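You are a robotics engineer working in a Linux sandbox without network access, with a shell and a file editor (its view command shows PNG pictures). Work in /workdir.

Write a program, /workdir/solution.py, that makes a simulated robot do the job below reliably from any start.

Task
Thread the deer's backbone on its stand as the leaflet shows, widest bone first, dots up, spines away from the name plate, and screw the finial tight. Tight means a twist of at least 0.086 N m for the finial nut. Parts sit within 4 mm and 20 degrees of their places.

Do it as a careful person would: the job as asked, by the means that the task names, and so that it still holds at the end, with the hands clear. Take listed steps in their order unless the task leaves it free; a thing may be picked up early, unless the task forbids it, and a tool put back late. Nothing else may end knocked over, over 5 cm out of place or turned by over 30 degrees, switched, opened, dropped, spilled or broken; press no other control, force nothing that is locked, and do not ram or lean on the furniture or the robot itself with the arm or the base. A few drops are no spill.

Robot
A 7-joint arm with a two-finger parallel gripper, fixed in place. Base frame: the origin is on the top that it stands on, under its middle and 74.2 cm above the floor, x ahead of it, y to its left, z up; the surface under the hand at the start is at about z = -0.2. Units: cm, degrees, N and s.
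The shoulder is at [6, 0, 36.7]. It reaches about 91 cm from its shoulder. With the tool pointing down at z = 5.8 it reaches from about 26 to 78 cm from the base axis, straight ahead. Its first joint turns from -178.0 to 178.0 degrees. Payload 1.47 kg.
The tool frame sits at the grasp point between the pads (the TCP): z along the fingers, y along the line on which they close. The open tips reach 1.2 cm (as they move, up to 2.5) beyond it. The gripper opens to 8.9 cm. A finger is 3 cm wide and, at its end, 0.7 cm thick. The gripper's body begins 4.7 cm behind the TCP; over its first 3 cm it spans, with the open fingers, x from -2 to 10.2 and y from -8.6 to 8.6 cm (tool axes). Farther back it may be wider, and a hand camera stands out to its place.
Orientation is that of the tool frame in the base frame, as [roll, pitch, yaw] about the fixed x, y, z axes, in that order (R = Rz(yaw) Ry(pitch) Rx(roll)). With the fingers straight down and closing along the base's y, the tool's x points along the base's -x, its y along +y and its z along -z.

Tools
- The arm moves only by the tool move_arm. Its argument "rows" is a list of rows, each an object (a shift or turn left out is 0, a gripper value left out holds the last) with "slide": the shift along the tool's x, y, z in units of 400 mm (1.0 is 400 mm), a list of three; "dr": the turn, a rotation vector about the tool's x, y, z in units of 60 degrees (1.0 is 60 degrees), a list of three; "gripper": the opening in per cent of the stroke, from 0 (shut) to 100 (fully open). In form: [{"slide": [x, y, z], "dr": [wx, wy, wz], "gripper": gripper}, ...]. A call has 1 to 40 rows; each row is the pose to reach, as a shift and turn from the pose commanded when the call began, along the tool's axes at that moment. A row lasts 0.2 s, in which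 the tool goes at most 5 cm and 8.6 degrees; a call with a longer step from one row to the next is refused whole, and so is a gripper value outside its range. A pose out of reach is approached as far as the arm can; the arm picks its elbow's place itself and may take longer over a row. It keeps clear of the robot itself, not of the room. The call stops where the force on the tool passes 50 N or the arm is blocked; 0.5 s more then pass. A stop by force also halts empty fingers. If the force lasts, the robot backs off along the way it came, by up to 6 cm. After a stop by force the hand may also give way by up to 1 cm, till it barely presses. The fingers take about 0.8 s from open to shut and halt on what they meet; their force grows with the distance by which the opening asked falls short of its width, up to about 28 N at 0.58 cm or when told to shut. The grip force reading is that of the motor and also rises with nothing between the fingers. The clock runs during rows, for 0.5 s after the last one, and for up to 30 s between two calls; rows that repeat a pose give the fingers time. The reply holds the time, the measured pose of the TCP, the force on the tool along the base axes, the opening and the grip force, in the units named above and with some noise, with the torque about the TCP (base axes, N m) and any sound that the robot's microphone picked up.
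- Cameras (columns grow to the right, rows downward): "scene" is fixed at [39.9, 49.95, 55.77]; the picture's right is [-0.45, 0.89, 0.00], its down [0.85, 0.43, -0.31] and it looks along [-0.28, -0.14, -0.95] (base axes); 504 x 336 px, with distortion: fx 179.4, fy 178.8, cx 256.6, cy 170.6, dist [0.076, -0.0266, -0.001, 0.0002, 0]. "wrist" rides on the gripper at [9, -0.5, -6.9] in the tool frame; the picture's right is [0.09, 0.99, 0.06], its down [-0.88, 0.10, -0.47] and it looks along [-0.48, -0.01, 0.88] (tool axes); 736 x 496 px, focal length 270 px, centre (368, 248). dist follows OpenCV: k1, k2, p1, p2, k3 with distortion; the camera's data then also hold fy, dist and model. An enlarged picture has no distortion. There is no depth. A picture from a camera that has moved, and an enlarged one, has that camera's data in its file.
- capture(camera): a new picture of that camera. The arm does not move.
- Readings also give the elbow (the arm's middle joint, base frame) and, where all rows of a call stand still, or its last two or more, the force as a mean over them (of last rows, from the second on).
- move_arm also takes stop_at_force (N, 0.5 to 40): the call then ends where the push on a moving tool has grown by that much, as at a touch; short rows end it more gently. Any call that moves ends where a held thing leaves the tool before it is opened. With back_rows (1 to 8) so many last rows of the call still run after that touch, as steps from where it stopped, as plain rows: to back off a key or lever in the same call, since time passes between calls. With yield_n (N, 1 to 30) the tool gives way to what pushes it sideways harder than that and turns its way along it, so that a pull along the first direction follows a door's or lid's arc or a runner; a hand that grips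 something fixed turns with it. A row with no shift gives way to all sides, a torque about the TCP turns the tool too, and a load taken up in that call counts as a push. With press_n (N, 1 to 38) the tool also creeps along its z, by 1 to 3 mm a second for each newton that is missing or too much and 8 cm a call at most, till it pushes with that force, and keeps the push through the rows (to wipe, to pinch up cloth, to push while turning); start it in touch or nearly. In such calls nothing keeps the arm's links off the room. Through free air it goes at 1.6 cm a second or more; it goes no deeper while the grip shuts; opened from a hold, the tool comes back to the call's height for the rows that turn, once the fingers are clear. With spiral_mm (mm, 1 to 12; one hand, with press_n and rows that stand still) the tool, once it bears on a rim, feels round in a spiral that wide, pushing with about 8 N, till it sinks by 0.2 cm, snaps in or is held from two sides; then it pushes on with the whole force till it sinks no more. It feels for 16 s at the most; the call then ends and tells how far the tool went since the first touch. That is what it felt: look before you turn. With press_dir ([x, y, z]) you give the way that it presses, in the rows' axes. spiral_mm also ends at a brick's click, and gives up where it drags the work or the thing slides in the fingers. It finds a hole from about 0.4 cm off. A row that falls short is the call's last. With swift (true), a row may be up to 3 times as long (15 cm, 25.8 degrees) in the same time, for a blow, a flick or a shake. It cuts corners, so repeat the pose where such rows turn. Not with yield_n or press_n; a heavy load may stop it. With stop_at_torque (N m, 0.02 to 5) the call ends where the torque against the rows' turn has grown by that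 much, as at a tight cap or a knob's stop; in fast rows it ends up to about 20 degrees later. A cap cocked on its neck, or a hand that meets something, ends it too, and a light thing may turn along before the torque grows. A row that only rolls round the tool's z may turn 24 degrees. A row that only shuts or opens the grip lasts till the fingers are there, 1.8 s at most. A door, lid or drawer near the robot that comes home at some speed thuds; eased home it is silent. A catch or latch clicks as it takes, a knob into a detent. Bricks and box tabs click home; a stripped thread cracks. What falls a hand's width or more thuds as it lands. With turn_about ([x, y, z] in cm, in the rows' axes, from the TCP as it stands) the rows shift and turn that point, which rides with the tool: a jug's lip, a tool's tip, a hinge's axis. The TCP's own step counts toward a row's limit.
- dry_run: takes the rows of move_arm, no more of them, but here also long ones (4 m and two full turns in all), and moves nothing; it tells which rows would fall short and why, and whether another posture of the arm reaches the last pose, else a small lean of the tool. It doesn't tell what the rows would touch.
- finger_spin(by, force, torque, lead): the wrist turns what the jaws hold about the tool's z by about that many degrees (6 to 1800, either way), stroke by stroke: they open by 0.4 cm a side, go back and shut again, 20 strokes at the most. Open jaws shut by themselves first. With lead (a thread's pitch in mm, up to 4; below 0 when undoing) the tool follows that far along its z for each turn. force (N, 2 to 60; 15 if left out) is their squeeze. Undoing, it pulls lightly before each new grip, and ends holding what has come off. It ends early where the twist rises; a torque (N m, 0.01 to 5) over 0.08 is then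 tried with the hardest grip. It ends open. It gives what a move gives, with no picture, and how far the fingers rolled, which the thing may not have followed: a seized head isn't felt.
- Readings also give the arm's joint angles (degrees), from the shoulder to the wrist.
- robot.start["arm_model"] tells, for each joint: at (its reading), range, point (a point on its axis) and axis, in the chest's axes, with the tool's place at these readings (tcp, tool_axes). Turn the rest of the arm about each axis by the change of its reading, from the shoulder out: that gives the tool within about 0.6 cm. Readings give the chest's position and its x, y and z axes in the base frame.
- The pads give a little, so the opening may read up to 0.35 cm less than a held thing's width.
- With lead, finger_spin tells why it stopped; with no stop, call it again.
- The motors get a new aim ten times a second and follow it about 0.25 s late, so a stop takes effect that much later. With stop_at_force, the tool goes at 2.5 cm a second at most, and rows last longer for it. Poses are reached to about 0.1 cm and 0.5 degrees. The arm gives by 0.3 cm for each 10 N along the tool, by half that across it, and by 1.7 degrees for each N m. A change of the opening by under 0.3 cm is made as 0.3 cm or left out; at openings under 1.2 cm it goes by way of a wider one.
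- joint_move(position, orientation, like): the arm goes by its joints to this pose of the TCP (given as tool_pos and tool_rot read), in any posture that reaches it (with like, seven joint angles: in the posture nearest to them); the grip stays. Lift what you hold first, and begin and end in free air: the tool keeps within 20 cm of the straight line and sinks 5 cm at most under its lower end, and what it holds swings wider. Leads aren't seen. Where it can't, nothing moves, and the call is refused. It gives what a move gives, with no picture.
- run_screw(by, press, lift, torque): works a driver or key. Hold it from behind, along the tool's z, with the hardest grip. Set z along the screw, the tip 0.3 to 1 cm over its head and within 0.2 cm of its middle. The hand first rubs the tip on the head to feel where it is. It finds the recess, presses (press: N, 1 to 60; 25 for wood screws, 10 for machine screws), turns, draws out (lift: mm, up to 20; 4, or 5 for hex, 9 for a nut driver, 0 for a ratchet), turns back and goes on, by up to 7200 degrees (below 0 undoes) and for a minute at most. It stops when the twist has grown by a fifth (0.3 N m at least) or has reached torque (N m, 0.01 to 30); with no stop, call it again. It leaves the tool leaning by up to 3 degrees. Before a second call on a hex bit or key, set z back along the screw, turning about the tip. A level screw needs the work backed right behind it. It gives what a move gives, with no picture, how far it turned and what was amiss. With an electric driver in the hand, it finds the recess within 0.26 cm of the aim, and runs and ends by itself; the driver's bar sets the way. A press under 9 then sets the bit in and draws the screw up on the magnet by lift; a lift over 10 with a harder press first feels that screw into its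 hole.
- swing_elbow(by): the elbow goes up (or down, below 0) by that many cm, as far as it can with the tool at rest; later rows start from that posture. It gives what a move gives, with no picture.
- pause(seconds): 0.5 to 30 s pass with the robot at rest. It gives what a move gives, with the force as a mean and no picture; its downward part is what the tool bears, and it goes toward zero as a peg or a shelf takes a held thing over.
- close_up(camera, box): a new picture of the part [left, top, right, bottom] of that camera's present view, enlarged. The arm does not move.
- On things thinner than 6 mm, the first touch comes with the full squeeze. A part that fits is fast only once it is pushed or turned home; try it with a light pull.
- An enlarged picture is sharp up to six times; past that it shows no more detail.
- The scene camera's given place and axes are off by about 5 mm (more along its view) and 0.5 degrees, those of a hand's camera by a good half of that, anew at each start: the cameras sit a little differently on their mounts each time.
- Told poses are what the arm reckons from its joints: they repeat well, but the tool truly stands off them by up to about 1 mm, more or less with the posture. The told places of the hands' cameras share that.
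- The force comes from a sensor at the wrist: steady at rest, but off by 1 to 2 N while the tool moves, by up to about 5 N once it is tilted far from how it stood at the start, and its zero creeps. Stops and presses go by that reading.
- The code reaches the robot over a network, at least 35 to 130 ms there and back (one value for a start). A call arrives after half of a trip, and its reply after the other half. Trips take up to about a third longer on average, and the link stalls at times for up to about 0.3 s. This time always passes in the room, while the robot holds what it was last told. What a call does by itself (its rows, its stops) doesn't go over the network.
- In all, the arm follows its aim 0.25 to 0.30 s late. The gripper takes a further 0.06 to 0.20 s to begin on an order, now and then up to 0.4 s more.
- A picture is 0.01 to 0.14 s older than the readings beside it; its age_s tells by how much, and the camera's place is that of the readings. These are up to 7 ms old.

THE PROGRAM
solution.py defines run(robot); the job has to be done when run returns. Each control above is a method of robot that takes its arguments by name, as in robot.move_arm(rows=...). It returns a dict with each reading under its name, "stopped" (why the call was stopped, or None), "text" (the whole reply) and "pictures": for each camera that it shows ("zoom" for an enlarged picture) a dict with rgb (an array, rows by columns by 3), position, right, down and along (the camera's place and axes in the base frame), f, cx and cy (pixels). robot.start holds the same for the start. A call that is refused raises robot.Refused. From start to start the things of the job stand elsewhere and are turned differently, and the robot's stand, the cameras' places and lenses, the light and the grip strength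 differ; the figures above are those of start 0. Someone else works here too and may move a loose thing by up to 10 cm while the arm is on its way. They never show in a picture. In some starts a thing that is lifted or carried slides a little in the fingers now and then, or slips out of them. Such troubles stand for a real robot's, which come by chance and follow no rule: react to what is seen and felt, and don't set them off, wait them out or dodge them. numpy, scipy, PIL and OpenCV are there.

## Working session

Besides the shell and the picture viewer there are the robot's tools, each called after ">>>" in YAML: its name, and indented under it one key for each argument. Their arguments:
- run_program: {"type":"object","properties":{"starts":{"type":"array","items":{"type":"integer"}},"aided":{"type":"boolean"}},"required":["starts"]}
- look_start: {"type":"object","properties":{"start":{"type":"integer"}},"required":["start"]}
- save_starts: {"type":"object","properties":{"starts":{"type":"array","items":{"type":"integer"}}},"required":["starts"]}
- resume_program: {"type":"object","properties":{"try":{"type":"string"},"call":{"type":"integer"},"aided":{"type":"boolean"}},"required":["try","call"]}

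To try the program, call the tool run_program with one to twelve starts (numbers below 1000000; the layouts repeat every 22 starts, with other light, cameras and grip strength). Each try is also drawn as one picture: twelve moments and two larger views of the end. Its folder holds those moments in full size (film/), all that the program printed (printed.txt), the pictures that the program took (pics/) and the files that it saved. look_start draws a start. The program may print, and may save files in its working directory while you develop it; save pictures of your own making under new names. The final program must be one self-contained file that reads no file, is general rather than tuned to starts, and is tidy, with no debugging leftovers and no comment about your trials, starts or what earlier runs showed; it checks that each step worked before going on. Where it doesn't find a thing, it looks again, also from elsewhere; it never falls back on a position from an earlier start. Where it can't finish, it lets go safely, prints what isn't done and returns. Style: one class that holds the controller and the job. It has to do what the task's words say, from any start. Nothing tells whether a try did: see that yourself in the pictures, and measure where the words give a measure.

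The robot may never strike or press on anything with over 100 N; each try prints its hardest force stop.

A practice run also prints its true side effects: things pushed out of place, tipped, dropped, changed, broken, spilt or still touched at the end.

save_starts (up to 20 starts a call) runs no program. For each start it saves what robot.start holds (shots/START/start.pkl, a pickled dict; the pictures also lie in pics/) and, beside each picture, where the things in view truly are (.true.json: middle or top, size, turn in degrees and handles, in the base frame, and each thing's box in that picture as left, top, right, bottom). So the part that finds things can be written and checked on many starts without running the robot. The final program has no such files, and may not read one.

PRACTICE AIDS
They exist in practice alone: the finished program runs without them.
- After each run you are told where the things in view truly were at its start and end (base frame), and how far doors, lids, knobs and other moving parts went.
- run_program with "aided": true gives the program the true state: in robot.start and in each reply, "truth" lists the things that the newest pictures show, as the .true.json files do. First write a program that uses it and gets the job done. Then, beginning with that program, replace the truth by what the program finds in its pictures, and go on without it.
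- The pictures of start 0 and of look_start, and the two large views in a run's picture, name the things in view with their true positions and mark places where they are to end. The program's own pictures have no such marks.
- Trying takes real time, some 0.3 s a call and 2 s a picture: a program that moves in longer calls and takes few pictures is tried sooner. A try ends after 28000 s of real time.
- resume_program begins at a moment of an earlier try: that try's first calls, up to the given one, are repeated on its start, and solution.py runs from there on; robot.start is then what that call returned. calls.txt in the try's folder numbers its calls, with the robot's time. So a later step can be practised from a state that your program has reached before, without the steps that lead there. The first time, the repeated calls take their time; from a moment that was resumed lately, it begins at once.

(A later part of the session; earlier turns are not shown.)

```bash
cd /workdir && sed -n 420,900p core.py
```

```text
        self.read(self.robot.move_arm(rows=[row, row]))

    def route_clearance(self, route):
        gaps = []
        for start, end in zip([self.angles] + route, route):
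            count = 3 + int(max(abs(end - start)[:4].max() / 3, abs(end - start).max() / 10))
            gaps += [self.clearance(angles, self.opening) for angles in np.linspace(start, end, count)[1:]]
        return min(gaps)

    def waypoint(self, pose, like, height):
        """A posture above the pose, at an easy distance from the shoulder."""
        out = pose[:2, 3] - SHOULDER
        above = pose.copy()
        above[:3, 3] = *(SHOULDER + out / norm(out) * np.clip(norm(out), 33, 62)), max(height, pose[2, 3])
        upright = hand_frame(above[:3, 3], heading_of(np.cross((0, 0, 1), pose[:3, 1])))
        found = self.posture_like(above, like)
        return self.posture_like(upright, like) if found is None else found

    def travel(self, goal, angles=None):
        """Goes to the goal by the joints, over whatever is in the way; tells whether it got there."""
        angles = self.posture(goal) if angles is None else angles
        if angles is None:
            return False
        wanted = min(3.0, 0.8 * min(self.clearance(end, self.opening) for end in (self.angles, angles)))
        routes = [[angles]]
        for height in (14, 26, 37):
            leave, arrive = self.waypoint(self.tool, self.angles, height), self.waypoint(goal, angles, height)
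            routes += [via + [angles] for via in ([leave], [arrive], [leave, arrive])
                       if all(each is not None for each in via)]
        for least, route in product((wanted, wanted / 2, min(0.5, wanted - 0.5)), routes):
            if self.route_clearance(route) >= least:
                return all(self.swing(each) for each in route)
        return False

    def swing(self, angles, splits=3):
        """Turns the joints evenly to these angles, in parts that keep the tool near a straight line.

        Where the joint move is refused, the tool is led along the same way by rows."""
        pose, halfway = self.forward(angles)[0], (self.angles + angles) / 2
        middle = self.forward(halfway)[0][:3, 3]
        bow = norm(middle - (pose + self.tool)[:3, 3] / 2)
        if splits and (bow > 14 or middle[2] < min(pose[2, 3], self.tool[2, 3]) - 3):
            return self.swing(halfway, splits - 1) and self.swing(angles, splits - 1)
        orientation = Rotation.from_matrix(pose[:3, :3]).as_euler("xyz", degrees=True)
        with suppress(self.robot.Refused):
            return self.arrive(self.robot.joint_move(position=pose[:3, 3].tolist(), orientation=orientation.tolist(),
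                                                     like=angles.tolist()), pose)
        count = 2 + int(abs(angles - self.angles).sum() / 3)
        poses = [self.forward(each)[0] for each in np.linspace(self.angles, angles, count)[1:]]
        return all(self.follow(poses[index:index + 36], stop_at_force=10) for index in range(0, len(poses), 36))

    def visit(self, goal, gap=2.5):
        """Travels to a pose for looking, if it is within reach and well clear of everything."""
        angles = self.posture(goal)
        return angles is not None and self.clearance(angles, self.opening) > gap and self.travel(goal, angles)

    # ------------------------------------------------------------ pictures

    @staticmethod
    def camera_pose(picture):
        pose = frame(picture["position"])
        pose[:3, :3] = np.column_stack([picture["right"], picture["down"], picture["along"]])
        return pose

    def view_of(self, picture):
        return Record(image=np.float32(picture["rgb"]), tool=self.camera_pose(picture) @ inv(self.told_mount),
                      f=picture["f"], centre=np.array([picture["cx"], picture["cy"]]) - 0.5, opening=self.opening)

    def wide_view(self):
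        self.lens = self.view_of(self.robot.capture(camera="wrist")["pictures"]["wrist"])
        return self.lens

    def close_view(self, point, radius):
        """An enlarged picture of what lies within the radius of the point, or None if that is out of view."""
        local = apply(inv(self.tool @ self.mount), point)
        size = np.array(self.lens.image.shape[1::-1])
        middle = self.lens.centre + self.lens.f * local[:2] / local[2]
        if local[2] < 2 or (middle < 0).any() or (middle > size).any():
            return None
        half = size * np.clip(self.lens.f * radius * norm(local) / local[2] ** 2 / size[1], 1 / 12, 0.49)
        middle = np.clip(middle, half, size - half)
        reply = self.robot.close_up(camera="wrist", box=np.r_[middle - half, middle + half].tolist())
        return self.view_of(reply["pictures"]["zoom"])

    def eye(self, view):
        return (view.tool @ self.mount)[:3, 3]

    def project(self, view, points):
        local = apply(inv(view.tool @ self.mount), points)
        return view.centre + view.f * local[..., :2] / np.maximum(local[..., 2:], 0.1)

    def pixels_per_cm(self, view, point):
        return view.f / apply(inv(view.tool @ self.mount), point)[2]

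    def unproject(self, view, pixel, height):
        ray = (view.tool @ self.mount)[:3, :3] @ np.r_[(pixel - view.centre) / view.f, 1]
        return self.eye(view) + ray * (height - self.eye(view)[2]) / ray[2]

    def visible(self, view, points, margin=0.1):
        """Which points are in the picture and behind neither the gripper nor the robot's pedestal."""
        pixels = self.project(view, points)
        shown = ((pixels > 2) & (pixels < np.array(view.image.shape[1::-1]) - 3)).all(axis=-1)
        local = apply(inv(view.tool), points[shown])
        pad = view.opening / 2
        tip = np.sqrt(5.5 ** 2 - (pad - 0.9) ** 2) - 3
        boxes = np.array([((-1.5, pad, -2), (1.5, pad + 0.7, tip)), ((-1.5, pad, -3), (1.5, pad + 1.5, tip - 1.2)),
                          ((-1.6, min(pad, 1.5), -6), (1.6, pad + 4.5, tip - 3.8)), ((-2.6, 0, -15), (2.6, 5.5, -4.4))])
        hidden = hidden_by_box(self.eye(view), points[shown], *PEDESTAL, 0.3)
        for box, mirror in product(boxes, ((1, 1, 1), (1, -1, 1))):
            hidden |= hidden_by_box(self.mount[:3, 3], local, *box * mirror, margin)
        shown[shown] = ~hidden
        return shown

    # ------------------------------------------------------------ fitting shapes to pictures

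    def trace(self, view, part, pose, sharp):
        """A thing's visible outline at this pose: its rows, their pixels and their normals in the picture."""
        outline = outline_of(part, apply(inv(pose), self.eye(view)) / self.scale, sharp)
        outline = outline[self.visible(view, apply(pose, outline[:, :3] * self.scale))]
        pixels = self.project(view, apply(pose, outline[:, :3] * self.scale))
        ahead = self.project(view, apply(pose, (outline[:, :3] + 0.01 * outline[:, 3:6]) * self.scale)) - pixels
        return outline, pixels, ahead[:, ::-1] * (-1, 1) / (norm(ahead, axis=1)[:, None] + 1e-9)

    def match(self, view, guesses, anchor, reach, density):
        """Slides each (thing, pose) level within the reach of the anchor point; gives the best score, thing and pose."""
        bins = 16
        shrink = min(1.0, density / self.pixels_per_cm(view, anchor))
        span = int(reach * self.pixels_per_cm(view, anchor) * shrink) + 1
        small = cv2.resize(view.image, None, fx=shrink, fy=shrink, interpolation=cv2.INTER_AREA)
        maps = np.pad(edge_maps(small, bins), ((0, 0), (span, span + 1), (span, span + 1)))
        windows = np.lib.stride_tricks.sliding_window_view(maps, (2 * span + 1,) * 2, axis=(1, 2))
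        best = (0, *guesses[0])
        for part, pose in guesses:
            outline, pixels, normals = self.trace(view, part, pose, False)
            if len(outline) < 20:
                continue
            direction = np.round((heading_of(normals.T) + 180 * (outline[:, 6] < 0)) * bins / 360).astype(int) % bins
            column, row = np.round((pixels + 0.5) * shrink - 0.5).astype(int).T
            scores = windows[direction + bins * (outline[:, 6] == 0), row, column].sum(axis=0) / (len(outline) + 5)
            if scores.max() > best[0]:
                shift = (np.array(np.unravel_index(scores.argmax(), scores.shape))[::-1] - span) / shrink
                found = self.unproject(view, self.project(view, anchor) + shift, anchor[2])
                best = (scores.max(), part, frame(found - anchor) @ pose)
        return best

    def find_edges(self, view, part, pose, reach):
        """For the points of a thing's outline, the clearest edge in the picture within the reach."""
        outline, pixels, normals = self.trace(view, part, pose, True)
        if not len(outline):
            return Record(view=view, points=outline[:, :3], pixels=pixels, normals=normals, sought=0)
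        density = self.pixels_per_cm(view, apply(pose, outline[:, :3].mean(axis=0) * self.scale))
        steps = np.linspace(-1, 1, 25) * max(3, reach * density)
        smooth = cv2.GaussianBlur((view.image / 255) ** 2.2, (0, 0), max(0.8, steps[-1] / 14))
        light = sample(smooth, pixels[:, None] + steps[:, None] * normals[:, None])
        slope = np.gradient(light, axis=1)
        size = norm(slope, axis=2) * (slope.sum(axis=2) * outline[:, 6:] <= 0)
        before, here, after = size[:, :-2], size[:, 1:-1], size[:, 2:]
        merit = here * (here >= before) * (here >= after) * np.exp(-0.7 * (steps[1:-1] / steps[-1]) ** 2)
        merit /= (light[:, 1:-1].mean(axis=2) + 0.001) ** 0.77
        best = np.arange(len(merit)), merit.argmax(axis=1)
        between = (after - before)[best] / np.maximum(2 * (2 * here - before - after)[best], 1e-9)
        pixels = pixels + normals * (steps[1:-1][best[1]] + np.clip(between, -0.5, 0.5) * steps[13])[:, None]
        clear = merit[best] > 0.011
        return Record(view=view, points=outline[clear, :3], pixels=pixels[clear], normals=normals[clear] / density,
                      sought=len(outline))

    def misfit(self, edges, pose):
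        """How many cm each found edge lies off the outline at this pose."""
        return np.concatenate([((self.project(each.view, apply(pose, each.points * self.scale)) - each.pixels)
                                * each.normals).sum(axis=1) for each in edges])

    def refine(self, views, part, pose, free, reaches=(0.25, 0.15, 0.08)):
        """Fits the free coordinates of a pose to the pictures; also gives the share of the outline that is met."""
        def moved(values):
            change = np.zeros(6)
            change[list(free)] = values
            return pose @ frame(change[:3], 20 * change[3:])

        for reach in reaches:
            edges = [self.find_edges(view, part, pose, reach) for view in views]
            pose = moved(least_squares(lambda values: np.r_[self.misfit(edges, moved(values)), 0.02 * values],
                                       np.zeros(len(free)), loss="cauchy", f_scale=reach / 5, max_nfev=25).x)
        edges = [self.find_edges(view, part, pose, 1.5 * reaches[-1]) for view in views]
        met = (abs(self.misfit(edges, pose)) < reaches[-1] / 2.5).sum()
        return pose, met / max(30, sum(each.sought for each in edges))

    # ------------------------------------------------------------ finding things

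    def top_of(self, part):
        return apply(part.pose, (0, 0, HEIGHT[part.kind] * self.scale))

    def middle_of(self, part):
        return apply(part.pose, (0, 0, HEIGHT[part.kind] * self.scale / 2))

    def resting(self, kind, roll):
        """A part's pose on a level surface when it is rolled about its x by 0, 90 or 180 degrees."""
        rise = GIRTH[kind] if roll == 90 else HEIGHT[kind] * roll / 180
        return frame((0, 0, rise * self.scale), (roll, 0, 0))

    def guesses(self, view, kind, point, lies):
        """Things of this kind in the direction of the point: every turn of each (roll, height of the middle)."""
        found = []
        for roll, height in lies:
            middle = self.unproject(view, self.project(view, point), self.table + height * self.scale)
            yaws = {"bone": range(0, 360, 8), "stand": range(0, 180, 4)}.get(kind, range(0, 360, 15 if roll else 360))
            for rank, yaw in product((0, 2, 4, 5) if kind == "bone" else (0,), yaws):
                pose = frame(middle, (0, 0, yaw)) @ frame(turn=(roll, 0, 0)) @ frame((0, 0, -HEIGHT[kind] * self.scale / 2))
                if kind == "nut" or apply(inv(pose), self.eye(view))[2] > 0.3 * norm(self.eye(view) - middle):
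                    found.append((Record(kind=kind, rank=rank, load=self.stand.load if self.stand else 0), pose))
        return found

    def inspect(self, kind, point, reach=1.8):
        """Looks closely for a thing of this kind with its middle in the direction of the point; gives it, or None."""
        view = self.close_view(point, RADIUS[kind] + reach + 0.2)
        if view is None:
            return None
        upright = [(0, foot + HEIGHT[kind] / 2) for foot in ((PEG_SEAT, 0) if kind == "disc" else (0,))]
        turning = (YAW,) * (kind in ("bone", "stand"))
        tries = [(upright, (X, Y, Z) + turning)]
        if self.calibrated and kind != "stand":
            tries += [(lies, (X, Y, Z, ROLL, PITCH) + turning) for lies in (upright, *FALLEN[kind])]
        best = None
        for lies, free in tries:
            guesses = self.guesses(view, kind, point, lies)
            if guesses and not (best and best.quality > 0.78):
                _, part, pose = self.match(view, guesses, point, reach, {"bone": 7, "stand": 4}.get(kind, 12))
                reaches = (0.6, 0.4, 0.25) if kind == "stand" else (0.25, 0.25, 0.15, 0.08)
                part.pose, part.quality = self.refine([view], part, pose, free, reaches)
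                part.view = view
                if part.quality > (best.quality + 0.05 if best else 0.6) and self.describe(part):
                    best = part
        return best

    def describe(self, part):
        """Works out how a fitted thing lies and what it rests on; tells whether that is plausible."""
        view, kind = part.view, part.kind
        foot = part.pose[2, 3] if kind == "stand" else apply(part.pose, solid_of(kind, part.rank) * self.scale)[:, 2].min()
        part.on_peg = kind == "disc" and tilt_of(part.pose) < 8 and foot > self.table + 1.2
        part.excess = foot - self.table - PEG_SEAT * self.scale * part.on_peg
        doubt = (0.02 if self.calibrated and kind != "stand" else 0.14) * (self.eye(view)[2] - self.table)
        if abs(part.excess) > doubt and not (self.calibrated and 0 < part.excess < 4):
            return False
        if kind == "bone":
            widths = [(Record(kind=kind, rank=rank), part.pose) for rank in range(BONES)]
            part.rank = self.match(view, widths, self.top_of(part), 0.05, 10)[1].rank
            if not self.shows_dots(view, part.pose):
                part.pose = part.pose @ frame((0, 0, HEIGHT[kind] * self.scale), (0, 180, 0))
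        elif part.on_peg:
            turns = [(Record(kind="board"), part.pose @ frame(turn=(0, 0, yaw))) for yaw in range(0, 180, 2)]
            part.pose[:3, :3] = self.match(view, turns, self.top_of(part), 0.3, 12)[2][:3, :3]
        elif tilt_of(part.pose) > 5:
            part.pose = part.pose @ frame(turn=(0, 0, heading_of(part.pose[2, :2]) - (90 if kind == "nut" else 22.5)))
        part.roll = 0 if kind == "disc" else 90 * round(tilt_of(part.pose) / 90)
        if abs(part.excess) <= doubt:
            top = max(self.top_of(part), part.pose[:3, 3], key=lambda point: point[2])
            part.pose = frame(self.unproject(view, self.project(view, top), top[2] - part.excess) - top) @ part.pose
        return True

    def shows_dots(self, view, pose):
        """Whether a bone's wings are coloured on the face that is taken for its top; hidden wings are trusted."""
        wings = np.array([(2.1, -0.25, 1.27), (-2.1, -0.25, 1.27)])
        sight = apply(inv(pose), self.eye(view)) / self.scale - wings
        points = apply(pose, np.array([wings, [(1, 0, 1.9), (-1, 0, 1.9)]]) * self.scale)
        shown = self.visible(view, points).all(axis=0) & (norm((wings + sight * 0.63 / sight[:, 2:])[:, :2], axis=1) > 1.8)
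        wing, face = np.log(sample(cv2.GaussianBlur(view.image, (0, 0), 1.5), self.project(view, points)) + 6)
        return not shown.any() or np.ptp(wing - face, axis=1)[shown].max() > 0.3

    def spot(self):
        """Maps the table from where the camera is; gives (kind, point) for all that looks like a thing of the kit."""
        view = self.wide_view()
        logs = np.log(cv2.GaussianBlur(view.image, (0, 0), 0.8) + 4)
        red, yellow, light = logs[..., 0] - logs[..., 1], logs[..., 0] - logs[..., 2], logs.mean(axis=2)
        lit = light > np.percentile(light, 25)
        plain = lit & (red < np.percentile(red[lit], 5) + 0.08)
        golden = yellow > 0.68
        mat = (red < np.median(red[plain]) + 0.14) & (yellow < np.median(yellow[plain]) + 0.4)
        near = cv2.GaussianBlur(np.float32(mat), (0, 0), 20) + 1e-3
        level = (cv2.GaussianBlur(light * mat, (0, 0), 20) + 1e-3 * np.median(light[plain])) / near
        pale = ~mat & ~golden & (light > level - 0.05)
        printed = cv2.blur(np.float32(abs(light - cv2.medianBlur(light, 5)) > 0.03), (25, 25)) > 0.04
        masks = np.float32(np.dstack([mat, golden, pale, pale & printed]))

        def on_ground(height):
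            points = np.dstack([GROUND, np.full(GROUND.shape[:2], height)])
            shown = self.visible(view, points, 0.5)
            return shown, *np.moveaxis(sample(masks, self.project(view, points)) * shown[..., None], 2, 0)

        shown, mat, _, _, paper = on_ground(self.table)
        self.mat |= cv2.morphologyEx(np.uint8(mat > 0.5), cv2.MORPH_OPEN, np.ones((7, 7))) > 0
        self.paper |= paper > 0.5
        below = shown & (norm(GROUND - self.eye(view)[:2], axis=2) < 1.2 * self.eye(view)[2])
        self.bare[below] = mat[below] > 0.5
        self.find_leaflet()
        height = self.table + 1.8
        shown, mat, golden, pale, _ = on_ground(height)
        dark = shown - mat - golden - pale

        def amid_mat(inner, outer, share):
            return np.minimum(1, ring_mean(mat, inner, outer) / share)

        scores = {"bone": ring_mean(pale, 0, 1.3) * (1 - ring_mean(pale, 3.5, 5)) * amid_mat(3.5, 6, 0.4),
                  "stand": ring_mean(shown - mat, 0, 4.5) * amid_mat(8.5, 11, 0.55) * (1 - ring_mean(golden, 3, 5)),
                  "disc": ring_mean(dark, 0.7, 1.3) * (1 - ring_mean(dark, 2.2, 3)) * amid_mat(3, 6, 0.25),
                  "nut": ring_mean(golden, 0, 0.9) * (1 - 2 * ring_mean(golden, 2.2, 3.5)) * amid_mat(2.2, 3.5, 0.5)}
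        most = {"bone": BONES + 2, "stand": 2, "disc": BONES + 2, "nut": 3}
        return [(kind, np.r_[place, height]) for kind, score in scores.items()
                for place in peaks(np.float32(score), 0.6 if kind == "stand" else 0.4, max(3, RADIUS[kind]), most[kind])]

    def find_leaflet(self):
        """Finds the middle of the leaflet's lower edge: print behind it, bare mat before it and beside it."""
        mat, paper = (np.float32(mask[::4, ::4]) for mask in (self.mat, self.paper & ~self.mat))
        offsets = np.stack(np.meshgrid(np.arange(-30, 31), np.arange(-30, 31)), axis=-1) * 4 * CELL
        best = 1.1
        for yaw in range(0, 360, 3):
            along, behind = abs(offsets @ toward(yaw)), offsets @ toward(yaw + 90)
            sheet, before, beside = (np.float32(zone) / zone.sum() for zone in (
                (along < 20) & (behind > 0) & (behind < 8), (along < 20) & (behind < 0) & (behind > -3),
                (along > 22) & (along < 27) & (behind > 0) & (behind < 6)))
            score = cv2.filter2D(paper, -1, sheet) + cv2.filter2D(mat, -1, 0.7 * before + 0.5 * beside - sheet)
            if score.max() > best:
                best = score.max()
                place = GROUND[::4, ::4][np.unravel_index(score.argmax(), score.shape)]
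                self.leaflet = frame((*place, self.table), (0, 0, yaw))

    def take_stock(self):
        """Adds the things that are still lacking and can be seen from here."""
        for kind, point in [each for each in self.spot() if self.lacks(each[0])]:
            known = self.loose + [self.stand] * bool(self.stand)
            if any(norm(each.pose[:2, 3] - point[:2]) < 2.6 for each in known) or kind == "stand" and self.stand:
                continue
            if norm(point[:2] - self.eye(self.lens)[:2]) > 1.1 * self.eye(self.lens)[2]:
                continue
            if self.calibrated and self.leaflet is not None:
                across, behind, _ = apply(inv(self.leaflet), point)
                if behind > 1 and abs(across) < 22 + behind / 2:
                    continue
            part = self.inspect(kind, point)
            if part is None or any(apart(each.pose, part.pose) < 2 for each in known):
                continue
            if any(apart(each.pose, part.pose) < 3 and part.quality < min(0.75, each.quality + 0.03) for each in self.dismissed):
                continue
            if kind == "bone" and not self.calibrated:
                drop = self.eye(part.view)[2] - self.top_of(part)[2]
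                self.scale *= drop / (drop - part.excess)
            if kind == "stand":
                self.stand = part
            else:
                self.loose.append(part)

    def survey(self, satisfied, near):
        """Looks down from one place over the table after another till satisfied; tells whether it is."""
        posts = [(SHOULDER + reach * toward(heading), heading + swivel, lean)
                 for heading in range(-105, 106, 15)
                 for reach, swivel, lean in ((33, 70, 20), (33, -70, 20), (42, 0, 20), (56, 0, 30))]
        wanted = 1 / (1 + (norm(GROUND[::8, ::8] - near, axis=2) / 40) ** 2)
        wanted *= norm(GROUND[::8, ::8] - SHOULDER, axis=2) < 90
        for _ in range(14):
            if satisfied():
                break
            table = cv2.convexHull(np.float32(GROUND[self.mat]))
            inside = np.array([[cv2.pointPolygonTest(table, tuple(place), True) > -4 for place in row]
                               for row in GROUND[::8, ::8]])

            def covered(post):
                offsets = GROUND[::8, ::8] - post[0]
                return (norm(offsets, axis=2) < 40) & (abs(offsets @ toward(post[1]) - post[2] + 15) < 24)

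            posts.sort(key=lambda post: -(wanted * inside)[covered(post)].sum())
            for index, (place, heading, lean) in enumerate(posts):
                if cv2.pointPolygonTest(table, tuple(place), True) > 14 and self.visit(hand_frame((*place, 35), heading, lean)):
                    wanted[covered(posts.pop(index))] *= 0.15
                    self.take_stock()
                    break
        return satisfied()

    def parts(self, kind, rank=0):
        return [part for part in self.loose if (part.kind, part.rank) == (kind, rank)]

    def lacks(self, kind):
        """Whether a thing of this kind is still to be found."""
        if kind == "stand":
            return not self.stand
        return any(len(self.parts(*each)) < self.wanted.count(each) for each in self.wanted if each[0] == kind)

    def forget(self, part):
        self.loose = [each for each in self.loose if each is not part]

    def review(self, part):
        """Looks at a known part from here; gives the sighting that replaces it, or None if it isn't there."""
        self.forget(part)
        self.read(self.robot.pause(seconds=0.5))
        seen = self.inspect(part.kind, self.middle_of(part))
        (self.loose if seen else self.dismissed).append(seen or part)
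        return seen

    def find(self, kind, rank):
        """The surest and handiest loose part of this kind, searched for if none is known."""
        def known():
            return bool(self.parts(kind, rank))

        if not known():
            near = self.tool[:2, 3]
            surplus = [part for part in self.loose
                       if len(self.parts(part.kind, part.rank)) > self.wanted.count((part.kind, part.rank))]
            self.grip(STROKE)
            self.glide(raised(self.aim, max(0, 14 - self.tool[2, 3])))
            for part in surplus:
                self.forget(part)
            if not self.survey(known, near):
                self.dismissed = []
                if not self.survey(known, near):
                    raise RuntimeError("it was not found")
        return min(self.parts(kind, rank),
                   key=lambda part: abs(norm(part.pose[:2, 3] - SHOULDER) - 48) + 500 * max(0, 0.75 - part.quality))

    def looking_pose(self, point, heading, lean, distance, off_axis=20):
        """A tool pose from which the camera sees the point so many degrees off the fingers' direction."""
        sight = self.mount[:3, 3] + distance * np.array([-toward(off_axis)[1], 0, toward(off_axis)[0]])
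        return hand_frame(point, heading, lean) @ frame(-sight)

    def calibrate(self):
        """Finds the camera's true mount, the kit's scale and the table's height from views round a bone."""
        def awkwardness(part):
            return abs(norm(part.pose[:2, 3] - SHOULDER) - 45) + 2 * max(0, 20 - apart(part.pose, self.stand.pose))

        for bone in sorted((part for part in self.loose if part.kind == "bone"), key=awkwardness):
            out = heading_of(bone.pose[:2, 3] - SHOULDER)
            sightings = []
            for swivel, lean, distance, off_axis in ((0, 25, 30, 25), (130, 0, 17, 30), (70, 25, 16, 5), (10, -10, 17, 25),
                                                     (-20, 30, 16, 30), (-75, 0, 24, 10), (-130, 15, 16, 30)):
                if self.visit(self.looking_pose(self.top_of(bone), out + swivel, lean, distance, off_axis)):
                    self.read(self.robot.pause(seconds=0.5))
                    sightings.append(self.inspect("bone", self.middle_of(bone)))
            sightings = [each for each in sightings if each]
            if len(sightings) >= 5 and self.adjust(sightings):
                return
        raise RuntimeError("the hand camera could not be calibrated")

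    def adjust(self, sightings):
        """Fits mount, scale and one bone pose to all sightings of a bone; keeps them if they agree."""
        before = self.mount, self.scale
        bone = sightings[-1]

        def adopt(values):
            self.mount = self.told_mount @ frame(values[:3], values[3:6])
            self.scale = before[1] * (1 + values[6] / 10)
            return bone.pose @ frame(values[7:10], (0, 0, values[10]))

        def misfit(values):
            return np.r_[self.misfit(edges, adopt(values)), 0.01 * values]

        edges = [self.find_edges(each.view, each, each.pose, 0.15) for each in sightings]
        values = least_squares(misfit, np.zeros(11), loss="soft_l1", f_scale=0.05).x
        for reach in (0.12, 0.06):
            pose = adopt(values)
            edges = [self.find_edges(each.view, each, pose, reach) for each in sightings]
            values = least_squares(misfit, values, loss="cauchy", f_scale=reach / 4).x
        pose = adopt(values)
        if any((abs(self.misfit([each], pose)) < 0.04).sum() < 0.6 * each.sought for each in edges):
            self.mount, self.scale = before
            return False
        rise = pose[2, 3] - self.resting("bone", bone.roll)[2, 3] - self.table
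        self.table, self.calibrated = self.table + rise, True
        for part in self.loose + [self.stand]:
            pose = self.match(part.view, [(part, raised(part.pose, rise))], self.top_of(part), 1.5, 8)[2]
            part.pose = self.refine([part.view], part, pose, (X, Y))[0]
        self.pegs = [part.pose[:2, 3] for part in self.loose if part.on_peg]
        return True

    # ------------------------------------------------------------ the stand

    def on_rod(self, height):
        """The pose of a part whose underside is on the rod at this nominal height."""
        return raised(self.stand.pose, height * self.scale)

    def sees_name_plate(self):
        """Whether the side that is taken for the stand's front bears the brass plate."""
        def face(columns):
            return apply(self.stand.pose, np.array([[(x, -5, z) for x in columns] for z in (0.6, 0.8, 1.2, 1.4)]) * self.scale)

        seen = self.inspect("stand", self.middle_of(self.stand)) or self.inspect("stand", self.middle_of(self.stand), 11)
```

```bash
cd /workdir && sed -n 900,1400p core.py
```

```text
        seen = self.inspect("stand", self.middle_of(self.stand)) or self.inspect("stand", self.middle_of(self.stand), 11)
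        if seen is None:
            return False
        self.adopt_stand(seen.pose)
        logs = np.log(cv2.GaussianBlur(seen.view.image, (0, 0), 1) + 6)
        plate, rim = (np.median(sample(logs[..., 0] - logs[..., 2], self.project(seen.view, face(columns))))
                      for columns in (np.linspace(-3.8, 3.8, 30), (-5.8, -5.4, -5, 5, 5.4, 5.8)))
        return plate - rim > 0.25

    def adopt_stand(self, pose):
        """Takes over a pose of the stand's symmetric base, keeping its front where it was."""
        flipped = pose[:3, 1] @ self.stand.pose[:3, 1] < 0
        self.stand.pose = pose @ frame(turn=(0, 0, 180 * flipped))

    def find_front(self):
        """Turns the stand's frame so that its y points away from the name plate."""
        if self.stand.pose[:2, 1] @ (self.stand.pose[:2, 3] - SHOULDER) < 0:
            self.stand.pose = self.stand.pose @ frame(turn=(0, 0, 180))
        for (swivel, lean, distance), _ in product(((0, 0, 37), (40, -10, 40), (-40, -10, 40), (0, 5, 48)), range(2)):
            heading = heading_of(-self.stand.pose[:2, 1]) + swivel
            if self.visit(self.looking_pose(self.top_of(self.stand), heading, lean, distance, 32)) and self.sees_name_plate():
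                return
            self.stand.pose = self.stand.pose @ frame(turn=(0, 0, 180))
        raise RuntimeError("the name plate was not found")

    def rod_view_pose(self, side, ahead=5.0):
        """A tool pose over the stand from which the rod's tip shows beside whatever is held."""
        above = self.on_rod(ROD_TIP)[:3, 3] + (0, 0, 7.5)
        return hand_frame(above, heading_of(-self.stand.pose[:2, 1])) @ frame((-ahead, side, 0))

    def check_stand(self):
        """Goes over the stand and measures its base, wherever it has been moved to; tells whether it could."""
        for side in (4.5, -4.5, 4.5):
            if self.travel(self.rod_view_pose(side)):
                before, middle = self.stand.pose, self.middle_of(self.stand)
                seen = self.inspect("stand", middle) or self.inspect("stand", middle, 11)
                if seen:
                    self.adopt_stand(raised(seen.pose, (before - seen.pose)[2, 3]))
                    if apart(before, seen.pose) < 0.8:
                        return True
            if not self.feels_held():
                break
        return False

    def locate_rod(self):
        """Measures the rod's tip from two sides; tells whether it could."""
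        tip = Record(kind="tip", load=self.stand.load)
        views, poses = [], []
        for side, ahead in ((4.5, 5), (-4.5, 5), (-6.5, 7), (6.5, 7)):
            goal = self.rod_view_pose(side, ahead)
            if apart(goal, self.tool) > 1 and not self.glide(goal):
                return False
            anchor = self.on_rod(ROD_TIP - 0.7)[:3, 3]
            views.append(self.close_view(anchor, 2))
            poses.append(self.match(views[-1], [(tip, self.stand.pose)], anchor, 0.45, 40)[2])
            for view, pose in zip(views[:-1], poses):
                if apart(pose, poses[-1]) < 0.2:
                    pair = [view, views[-1]]
                    pose, quality = self.refine(pair, tip, (pose + poses[-1]) / 2, (X, Y, Z), (0.1, 0.06, 0.04))
                    if quality > 0.5 and abs(pose[2, 3] - self.table) < 0.4:
                        self.stand_heights.append(pose[2, 3])
                        pose[2, 3] = np.median(self.stand_heights)
                        self.stand.pose = self.refine(pair, tip, pose, (X, Y), (0.06, 0.04))[0]
                        return True
        return False

    # ------------------------------------------------------------ picking up

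    def grips_on(self, part, leans):
        """The ways to take a part, each with the tool's place in the part's frame; the plainest comes first."""
        scale, grips = self.scale, []

        def offer(place, width, spare, cost=0):
            grips.append(Record(place=place, width=width, opening=min(width + spare, STROKE), cost=cost + lean / 12))

        def centred(y, heading, floor, rise):
            return corner_frame((0, y, floor), heading, lean, np.mean(finger_span(lean, rise - floor)))

        for lean in leans:
            if part.kind == "bone":
                heights = np.linspace(0.6, 1.8, 9)
                arch, end = np.where(heights < 1.4, 3.05, 2.75) * scale, spine_end(part.rank) * scale
                back, front = finger_span(lean, heights * scale - 0.3)
                offer(corner_frame((0, 0, 0.3), -90, lean, max(arch + front)), 0.39 * scale, 1.8)
                offer(corner_frame((0, 0, 0.3), 90, lean, -max(arch - back)), 0.39 * scale, 4, 0.5)
                for heading in (52, 70, 90, 110, 128, -52, -70, -90, -110, -128) * (lean > 15):
                    offer(centred(0, heading, 1.33 * scale, 1.75 * scale), 3.3 * scale, 0.8, 3)
                for heading in (0, 180):
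                    offer(centred((end - 1.65 * scale) / 2, heading, 0.2, 1.2), end + 1.65 * scale, 1.2, 1)
            elif part.kind == "nut":
                for heading in range(0, 360, 15):
                    offer(centred(0, heading, 0.2 if lean else 0.35, 0.9), 2.5 * scale, 1.4)
            else:
                floor = -0.3 - 0.01 * lean if part.on_peg else 0.04
                for heading in np.arange(22.5, 360, 45):
                    offer(centred(0, heading, floor, 0.25), 3 * scale, 0.9)
        return grips

    def righting_grips(self, part, roll):
        """Grips that lean half way over, so that they suit the part before and after a quarter roll."""
        grips = []
        for lean, turn in ((60, 0), (56, 0), (30, 180), (34, 180)):
            grip = self.grips_on(part, (lean,))[0]
            if part.kind == "nut":
                behind = 2 * FINGER_HALF_WIDTH * toward(lean)[0] - GIRTH["nut"] * self.scale + 0.15
                grip.place = corner_frame((0, 0, -0.2), -90, lean, behind)
            elif roll == 180:
                grip.place = frame((0, 0, HEIGHT["bone"] * self.scale), (0, 180, 0)) @ grip.place
            grip.place, grip.cost = grip.place @ frame(turn=(0, 0, turn)), 0
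            grips.append(grip)
        return grips[:2] if (part.kind, roll) == ("bone", 90) else grips

    def reachable(self, part, choices):
        """Those (part's pose, grip) pairs that the arm can reach from above, the easiest first."""
        ways = []
        for pose, grip in choices:
            if ways and grip.cost > min(way.cost for way in ways) + 1:
                continue
            goal = pose @ grip.place
            corners = apply(goal, [(x, y * grip.width / 2, FINGER_TIP) for x in (-1.5, 1.5) for y in (-1, 1)])
            low = self.posture(goal) if corners[:, 2].min() > self.table - 0.25 and goal[2, 2] < -0.4 else None
            high = None if low is None else self.posture_like(raised(goal, 5), low)
            if high is not None:
                gap = min(self.clearance(angles, grip.opening, part) for angles in (low, high))
                strain = abs(high - self.angles).max() / 200 + max(0, abs(low[6]) - 150) / 15 + max(0, 45 - low[3], low[3] - 160) / 15
                strain += 8 * abs(goal[2, 1]) + 4 * (1 + goal[2, 2])
                if gap > 0.6:
                    ways.append(Record(pose=pose, grip=grip, above=high, cost=grip.cost + strain + 2 * max(0, 2.5 - gap)))
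        return sorted(ways, key=lambda way: way.cost)

    def approach(self, ways):
        """Travels to just above the first of the ways that there is a route to; gives that way, or None."""
        for way in islice(ways, 4):
            if not self.held:
                self.grip(way.grip.opening)
            if self.travel(raised(way.pose @ way.grip.place, 5), way.above):
                return way
        return None

    def pick(self, part, ways):
        """Takes the part in one of these ways after a last look; tells whether it is held."""
        way = self.approach(ways)
        if way is None:
            return False
        seen = self.review(part)
        if seen is None:
            return False
        symmetry = {"bone": 360, "disc": 45 if seen.on_peg else 1, "nut": 1}[part.kind]
        turns = round(turn_of(inv(seen.pose) @ part.pose)[2] / symmetry)
        seen.pose = seen.pose @ frame(turn=(0, 0, turns * symmetry))
        change = inv(part.pose) @ seen.pose
        return seen.rank == part.rank and norm(turn_of(change)) < 10 and norm(change[:3, 3]) < 1 and self.lift(seen, way.grip)

    def closings(self, part, grip):
        """The openings to try in turn. Felt crumples, and clamps its peg, unless it is only just pinched."""
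        if part.kind != "disc":
            return [0]
        firm = grip.width * np.cos(np.radians(22.5)) - FELT_SQUEEZE
        return firm + FELT_SQUEEZE * np.array((0, -1) if part.on_peg else (2.5, 1.2, 0, -1))

    def lift(self, part, grip):
        """Grips the part from just above it and raises it; tells whether it came along."""
        goal = part.pose @ grip.place
        self.glide(raised(goal, 2.5))
        self.glide(goal, 0.4, stop_at_force=5)
        for closing in self.closings(part, grip):
            if self.tool[2, 3] > goal[2, 3] + 0.2:
                break
            self.grip(closing)
            self.held, part.grip, part.in_hand = part, grip, inv(self.tool) @ part.pose
            if self.feels_held():
                self.glide(raised(goal, 1.4), 0.25)
                self.glide(raised(goal, 5), 1.2)
                if self.measure_held() if part.kind == "disc" else self.feels_held():
                    self.forget(part)
                    return True
                if self.feels_held():
                    self.glide(goal, 0.4, stop_at_force=3)
            self.let_go()
        self.glide(raised(goal, 5))
        return False

    def feels_held(self):
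        return self.opening > 0.1 and -0.6 < self.opening - self.held.grip.width < 0.3

    def let_go(self):
        self.grip(max(self.held.grip.opening, self.opening + 1))
        self.held = None

    def measure_held(self):
        """Measures how the part sits in the fingers; tells whether it could."""
        part = self.held
        if not self.feels_held():
            return False
        view = self.close_view(apply(self.tool @ part.in_hand, (0, 0, HEIGHT[part.kind] / 2)), 3.2)
        last = view.tool @ part.in_hand
        free = (X, Y, Z, ROLL, PITCH, YAW)[:5 + (part.kind == "bone")]
        fits = [self.refine([view], part, last, free, (0.15, 0.08, 0.05))]
        if fits[0][1] < 0.75:
            slid = self.match(view, [(part, last)], apply(last, (0, 0, HEIGHT[part.kind])), 1.0, 12)[2]
            fits.append(self.refine([view], part, slid, free, (0.25, 0.15, 0.08, 0.05)))
        pose, quality = max(fits, key=lambda fit: fit[1])
        if quality < 0.6 or part.kind == "bone" and not self.shows_dots(view, pose):
            return False
        part.in_hand = inv(view.tool) @ pose
        return True

    def set_down(self):
        """Puts the held part on a bare patch of mat, turned so that it is easy to take for threading."""
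        part, grip = self.held, self.held.grip
        room = cv2.distanceTransform(np.uint8(self.bare), cv2.DIST_L2, 5) * CELL
        detour = abs(norm(GROUND - SHOULDER, axis=2) - 48) / 6 + norm(GROUND - self.tool[:2, 3], axis=2) / 25
        roll = max(0, part.roll - 90)
        next_grips = self.righting_grips(part, roll) if roll else self.grips_on(part, (0,))[:1]
        for place in peaks(np.float32(20 + np.minimum(room, 12) - detour) * (room > RADIUS[part.kind] + 1.5), 0, 6, 10):
            if self.opening < 0.1:
                return self.let_go()
            foot = self.table + 0.4 * part.on_peg
            poses = [frame((*place, foot), (0, 0, yaw)) @ self.resting(part.kind, roll) for yaw in range(0, 360, 20)]
            ways = self.reachable(part, product(poses, [grip]))
            way = self.approach(way for way in ways if self.reachable(part, product([way.pose], next_grips)))
            if way:
                goal = way.pose @ grip.place
                self.glide(goal, 0.25, stop_at_force=3)
                self.let_go()
                part.pose, part.roll, part.on_peg = way.pose, roll, False
                self.loose.append(part)
                return self.glide(raised(goal, 5))
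        raise RuntimeError("there is no room to put it down")

    def fetch(self, kind, rank):
        """Gets a part of this kind into the hand in a grip fit for threading, by way of another grip if need be."""
        if self.held and not self.measure_held():
            self.set_down()
        for attempt in range(15):
            if self.held:
                return
            part = self.find(kind, rank)
            fit = self.grips_on(part, LEANS if kind == "disc" else (0,))[:1 if kind == "bone" else None]
            ways = [] if part.roll else self.reachable(part, product([part.pose], fit))
            if ways and (attempt % 5 < 4 or kind == "disc"):
                self.pick(part, ways[attempt // 3 % len(ways):])
                continue
            others = self.righting_grips(part, part.roll) if part.roll else self.grips_on(part, LEANS)[1:]
            ways = self.reachable(part, product([part.pose], others))
            if not ways:
                heading = heading_of(part.pose[:2, 3] - SHOULDER) + 137 * attempt
                if any(self.visit(self.looking_pose(self.middle_of(part), heading, 10, far)) for far in (18, 26, 36)):
                    self.review(part)
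            elif self.pick(part, ways[attempt // 3 % len(ways):]):
                self.set_down()
        if not self.held:
            raise RuntimeError("it could not be picked up")

    # ------------------------------------------------------------ threading

    def threading_pose(self, height):
        """The tool pose that puts the held part's underside on the rod at this nominal height."""
        pose = self.on_rod(height)
        if self.held.kind != "bone":
            pose = pose @ frame(turn=(0, 0, 180 - heading_of(inv(self.held.in_hand)[:2, 1])))
        return pose @ inv(self.held.in_hand)

    def lowest_height(self, seat):
        """How far down the held part can be led before the rod meets the hand, or the fingers the stack."""
        lengths = np.arange(0, ROD_TIP, 0.1)
        rod = apply(self.held.in_hand, np.outer(lengths, (0, 0, self.scale)))
        x, back = rod[:, 0], -rod[:, 2]
        body = (back > 3.9) & (x < 2.65 + 0.125 * (back - 4.5))
        bracket = back > 10.7 - 0.65 * (x - 3.4)
        camera = norm((rod - apply(self.mount, (0, 0, -1.2)))[:, ::2], axis=1) < 2.5
        room = lengths[np.argmax(body | bracket | camera)]
        tips = apply(inv(self.held.in_hand), [(side * FINGER_HALF_WIDTH, 0, FINGER_TIP) for side in (1, -1)])
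        return max(ROD_TIP - room, seat + 0.15 + max(0, 0.1 - tips[:, 2].min() / self.scale))

    def line_up(self):
        """Brings the held part just over the rod's tip; tells whether it is there."""
        if not (self.check_stand() and self.locate_rod() and self.measure_held()):
            return False
        self.glide(self.threading_pose(ROD_TIP + 3))
        for _ in range(3):
            before = self.held.in_hand
            self.glide(self.threading_pose(ROD_TIP + 0.5))
            if not self.measure_held():
                return False
            if norm((self.held.in_hand - before)[:3, 3]) < 0.1:
                break
        return self.glide(self.threading_pose(ROD_TIP + 0.3))

    def withdraw(self):
        """Lifts the hand straight up till it is clear of the rod."""
        self.glide(raised(self.aim, max(0, self.on_rod(ROD_TIP)[2, 3] + 5.5 - self.tool[2, 3])), 1.5)

    def held_height(self):
        return (inv(self.stand.pose) @ self.tool @ self.held.in_hand)[2, 3] / self.scale

    def circle_down(self, pose, radius, depth):
        """Goes twice round the pose while sinking by the depth; tells whether nothing stopped it."""
        turns = [frame((*radius * toward(50 * index), -depth * index / 16)) @ pose for index in range(16)]
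        return self.follow(turns + [raised(pose, -depth)], stop_at_force=6)

    def lead_bone(self, seat):
        """Leads the held bone down the rod as far as the hand can; tells whether it got past the rod's shoulder."""
        heights = np.r_[np.arange(ROD_TIP + 0.15, ROD_SHOULDER + 0.2, -0.13), ROD_SHOULDER + np.arange(0.15, -0.4, -0.05)]
        if not self.follow([self.threading_pose(height) for height in heights], stop_at_force=3):
            if self.held_height() > ROD_SHOULDER + 0.3:
                return False
            self.circle_down(self.threading_pose(self.held_height()), 0.07, 0.35)
        self.glide(self.threading_pose(ROD_SHOULDER - 0.8), 0.1, stop_at_force=4)
        if self.held_height() > ROD_SHOULDER - 0.65:
            return False
        self.glide(self.threading_pose(self.lowest_height(seat)), 0.4, stop_at_force=5)
        return True

    def lead_disc(self):
        """Works the held disc over the rod's shoulder, from where it slides down by itself."""
        if not self.glide(self.threading_pose(ROD_SHOULDER + 0.1), 0.2, stop_at_force=4):
            return False
        self.circle_down(self.threading_pose(ROD_SHOULDER), 0.08, 0.4)
        self.glide(self.threading_pose(ROD_SHOULDER - 0.8), 0.15, stop_at_force=4)
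        return True

    def shake_down(self, part, release):
        """Nudges a part that may be hanging on the rod where it was let go."""
        if self.travel(raised(release, self.on_rod(ROD_TIP)[2, 3] + 5.5 - release[2, 3])):
            self.glide(release, 0.4, stop_at_force=3)
            self.grip(part.grip.width + 0.1)
            self.circle_down(self.aim, 0.2, -0.8)
            self.grip(part.grip.opening + 0.5)
            self.withdraw()

    def is_seated(self, part, seat, tolerance=0.45):
        """Looks from both sides whether the part lies on the rod at the seat's height."""
        part.pose = self.on_rod(seat)
        for ahead in (5, 2):
            views = [self.close_view(self.top_of(part), 4) for side in (4.5, -4.5) if self.travel(self.rod_view_pose(side, ahead))]
            if views:
                pose = self.match(views[0], [(part, part.pose)], self.top_of(part), 0.4, 14)[2]
                pose, quality = self.refine(views, part, pose, (X, Y, Z, YAW)[:3 + (part.kind == "bone")], (0.15, 0.12, 0.08))
                if quality > 0.5 and abs((pose - part.pose)[2, 3]) < tolerance:
                    return True
        return False

    def add(self, kind, rank):
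        """Puts the next bone or disc on the stack."""
        seat = COLLAR_TOP + self.stand.load
        for _ in range(8):
            self.fetch(kind, rank)
            if not (self.line_up() and (self.lead_bone(seat) if kind == "bone" else self.lead_disc())):
                if self.feels_held() or apart(self.tool @ self.held.in_hand, self.stand.pose) > 1:
                    self.withdraw()
                    continue
            part, release = self.held, self.threading_pose(min(self.held_height(), ROD_SHOULDER))
            self.let_go()
            self.withdraw()
            if not self.is_seated(part, seat):
                self.shake_down(part, release)
                if not self.is_seated(part, seat):
                    continue
            self.stand.load += HEIGHT[kind]
            return
        raise RuntimeError("it would not go on the rod")

    # ------------------------------------------------------------ the finial

    def start_finial(self):
        """Sets the held nut over the stud, down to where its thread begins; tells whether it is there, between the fingers."""
        nut = self.held
        if self.line_up():
            self.glide(self.threading_pose(ROD_SHOULDER + 0.3), 0.05, stop_at_force=3)
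            if self.feels_held() and self.held_height() > THREAD_START + 0.25:
                self.follow([self.aim], press_n=8, spiral_mm=3)
            if self.feels_held() and self.held_height() < THREAD_START + 0.25:
                return True
        dropped_on_stud = not self.feels_held() and apart(self.tool @ nut.in_hand, self.stand.pose) < 1
        self.withdraw()
        if not (dropped_on_stud and self.is_seated(nut, THREAD_START)):
            return False
        self.grip(nut.grip.opening)
        return self.glide(self.threading_pose(ROD_TIP + 3)) and self.glide(self.threading_pose(THREAD_START), 0.4, stop_at_force=4)

    def spin(self, way):
        """Turns the nut on (1) or off (-1) till something stops it; gives the turns made and the reason."""
        turns = 0
        for _ in range(6):
            reply = self.read(self.robot.finger_spin(by=way * 1800, force=15, lead=way * THREAD_LEAD_MM,
                                                     torque=TWIST_NM if way > 0 else 2 * TWIST_NM))
            turns += abs(reply["fingers rolled"]) / 360
            if reply["stopped"]:
                break
        self.aim = self.tool
        return turns, str(reply["stopped"])

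    def tighten(self):
        """Spins the nut down and lets it go; tells whether it got tight. One that jams early is taken off again."""
        nut, height = self.held, self.held_height()
        if abs(nut.in_hand[0, 3]) > 0.15 or tilt_of(nut.in_hand) < 178:
            self.grip(nut.grip.opening)
            nut.in_hand = frame((0, nut.in_hand[1, 3], 0)) @ inv(nut.grip.place)
            self.glide(self.threading_pose(height), 0.2)
        turns, reason = self.spin(1)
        tight = "torque asked" in reason and turns > 2
        if not tight:
            self.spin(-1)
        if not self.feels_held():
            self.held = None
        self.withdraw()
        return tight

    def screw_finial(self):
        for _ in range(6):
            self.fetch("nut", 0)
            nut = self.held
            if self.start_finial() and self.tighten() and self.is_seated(nut, COLLAR_TOP + self.stand.load):
                return
        raise RuntimeError("it could not be screwed tight")

    # ------------------------------------------------------------ the job

    def prepare(self):
        self.glide(raised(self.tool, max(0, 35 - self.tool[2, 3])))
        self.take_stock()
        self.survey(lambda: not any(map(self.lacks, HEIGHT)), self.stand.pose[:2, 3] if self.stand else self.tool[:2, 3])
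        if not self.stand:
            raise RuntimeError("the stand was not found")
        self.calibrate()
        self.find_front()

    def retire(self):
        """Puts down whatever is still held and lifts the hand clear."""
        self.glide(raised(self.aim, max(0, 26 - self.tool[2, 3])), 1.5, stop_at_force=8)
        if self.held:
            self.set_down()
        self.glide(raised(self.aim, max(0, 33 - self.tool[2, 3])))

    def run(self):
        try:
            self.prepare()
            while len(self.wanted) > 1:
                self.add(*self.wanted[0])
                del self.wanted[0]
            self.screw_finial()
            print("The backbone is threaded and the finial is tight.")
        except (RuntimeError, self.robot.Refused) as trouble:
            left = [{"bone": f"bone {rank + 1}", "disc": "a felt disc", "nut": "the finial"}[kind] for kind, rank in self.wanted]
            print(f"Stopped at {left[0]}: {trouble}. Not put on: {', '.join(left)}.")
        with suppress(RuntimeError, self.robot.Refused):
            self.retire()


def run(robot):
    BackboneJob(robot).run()
```

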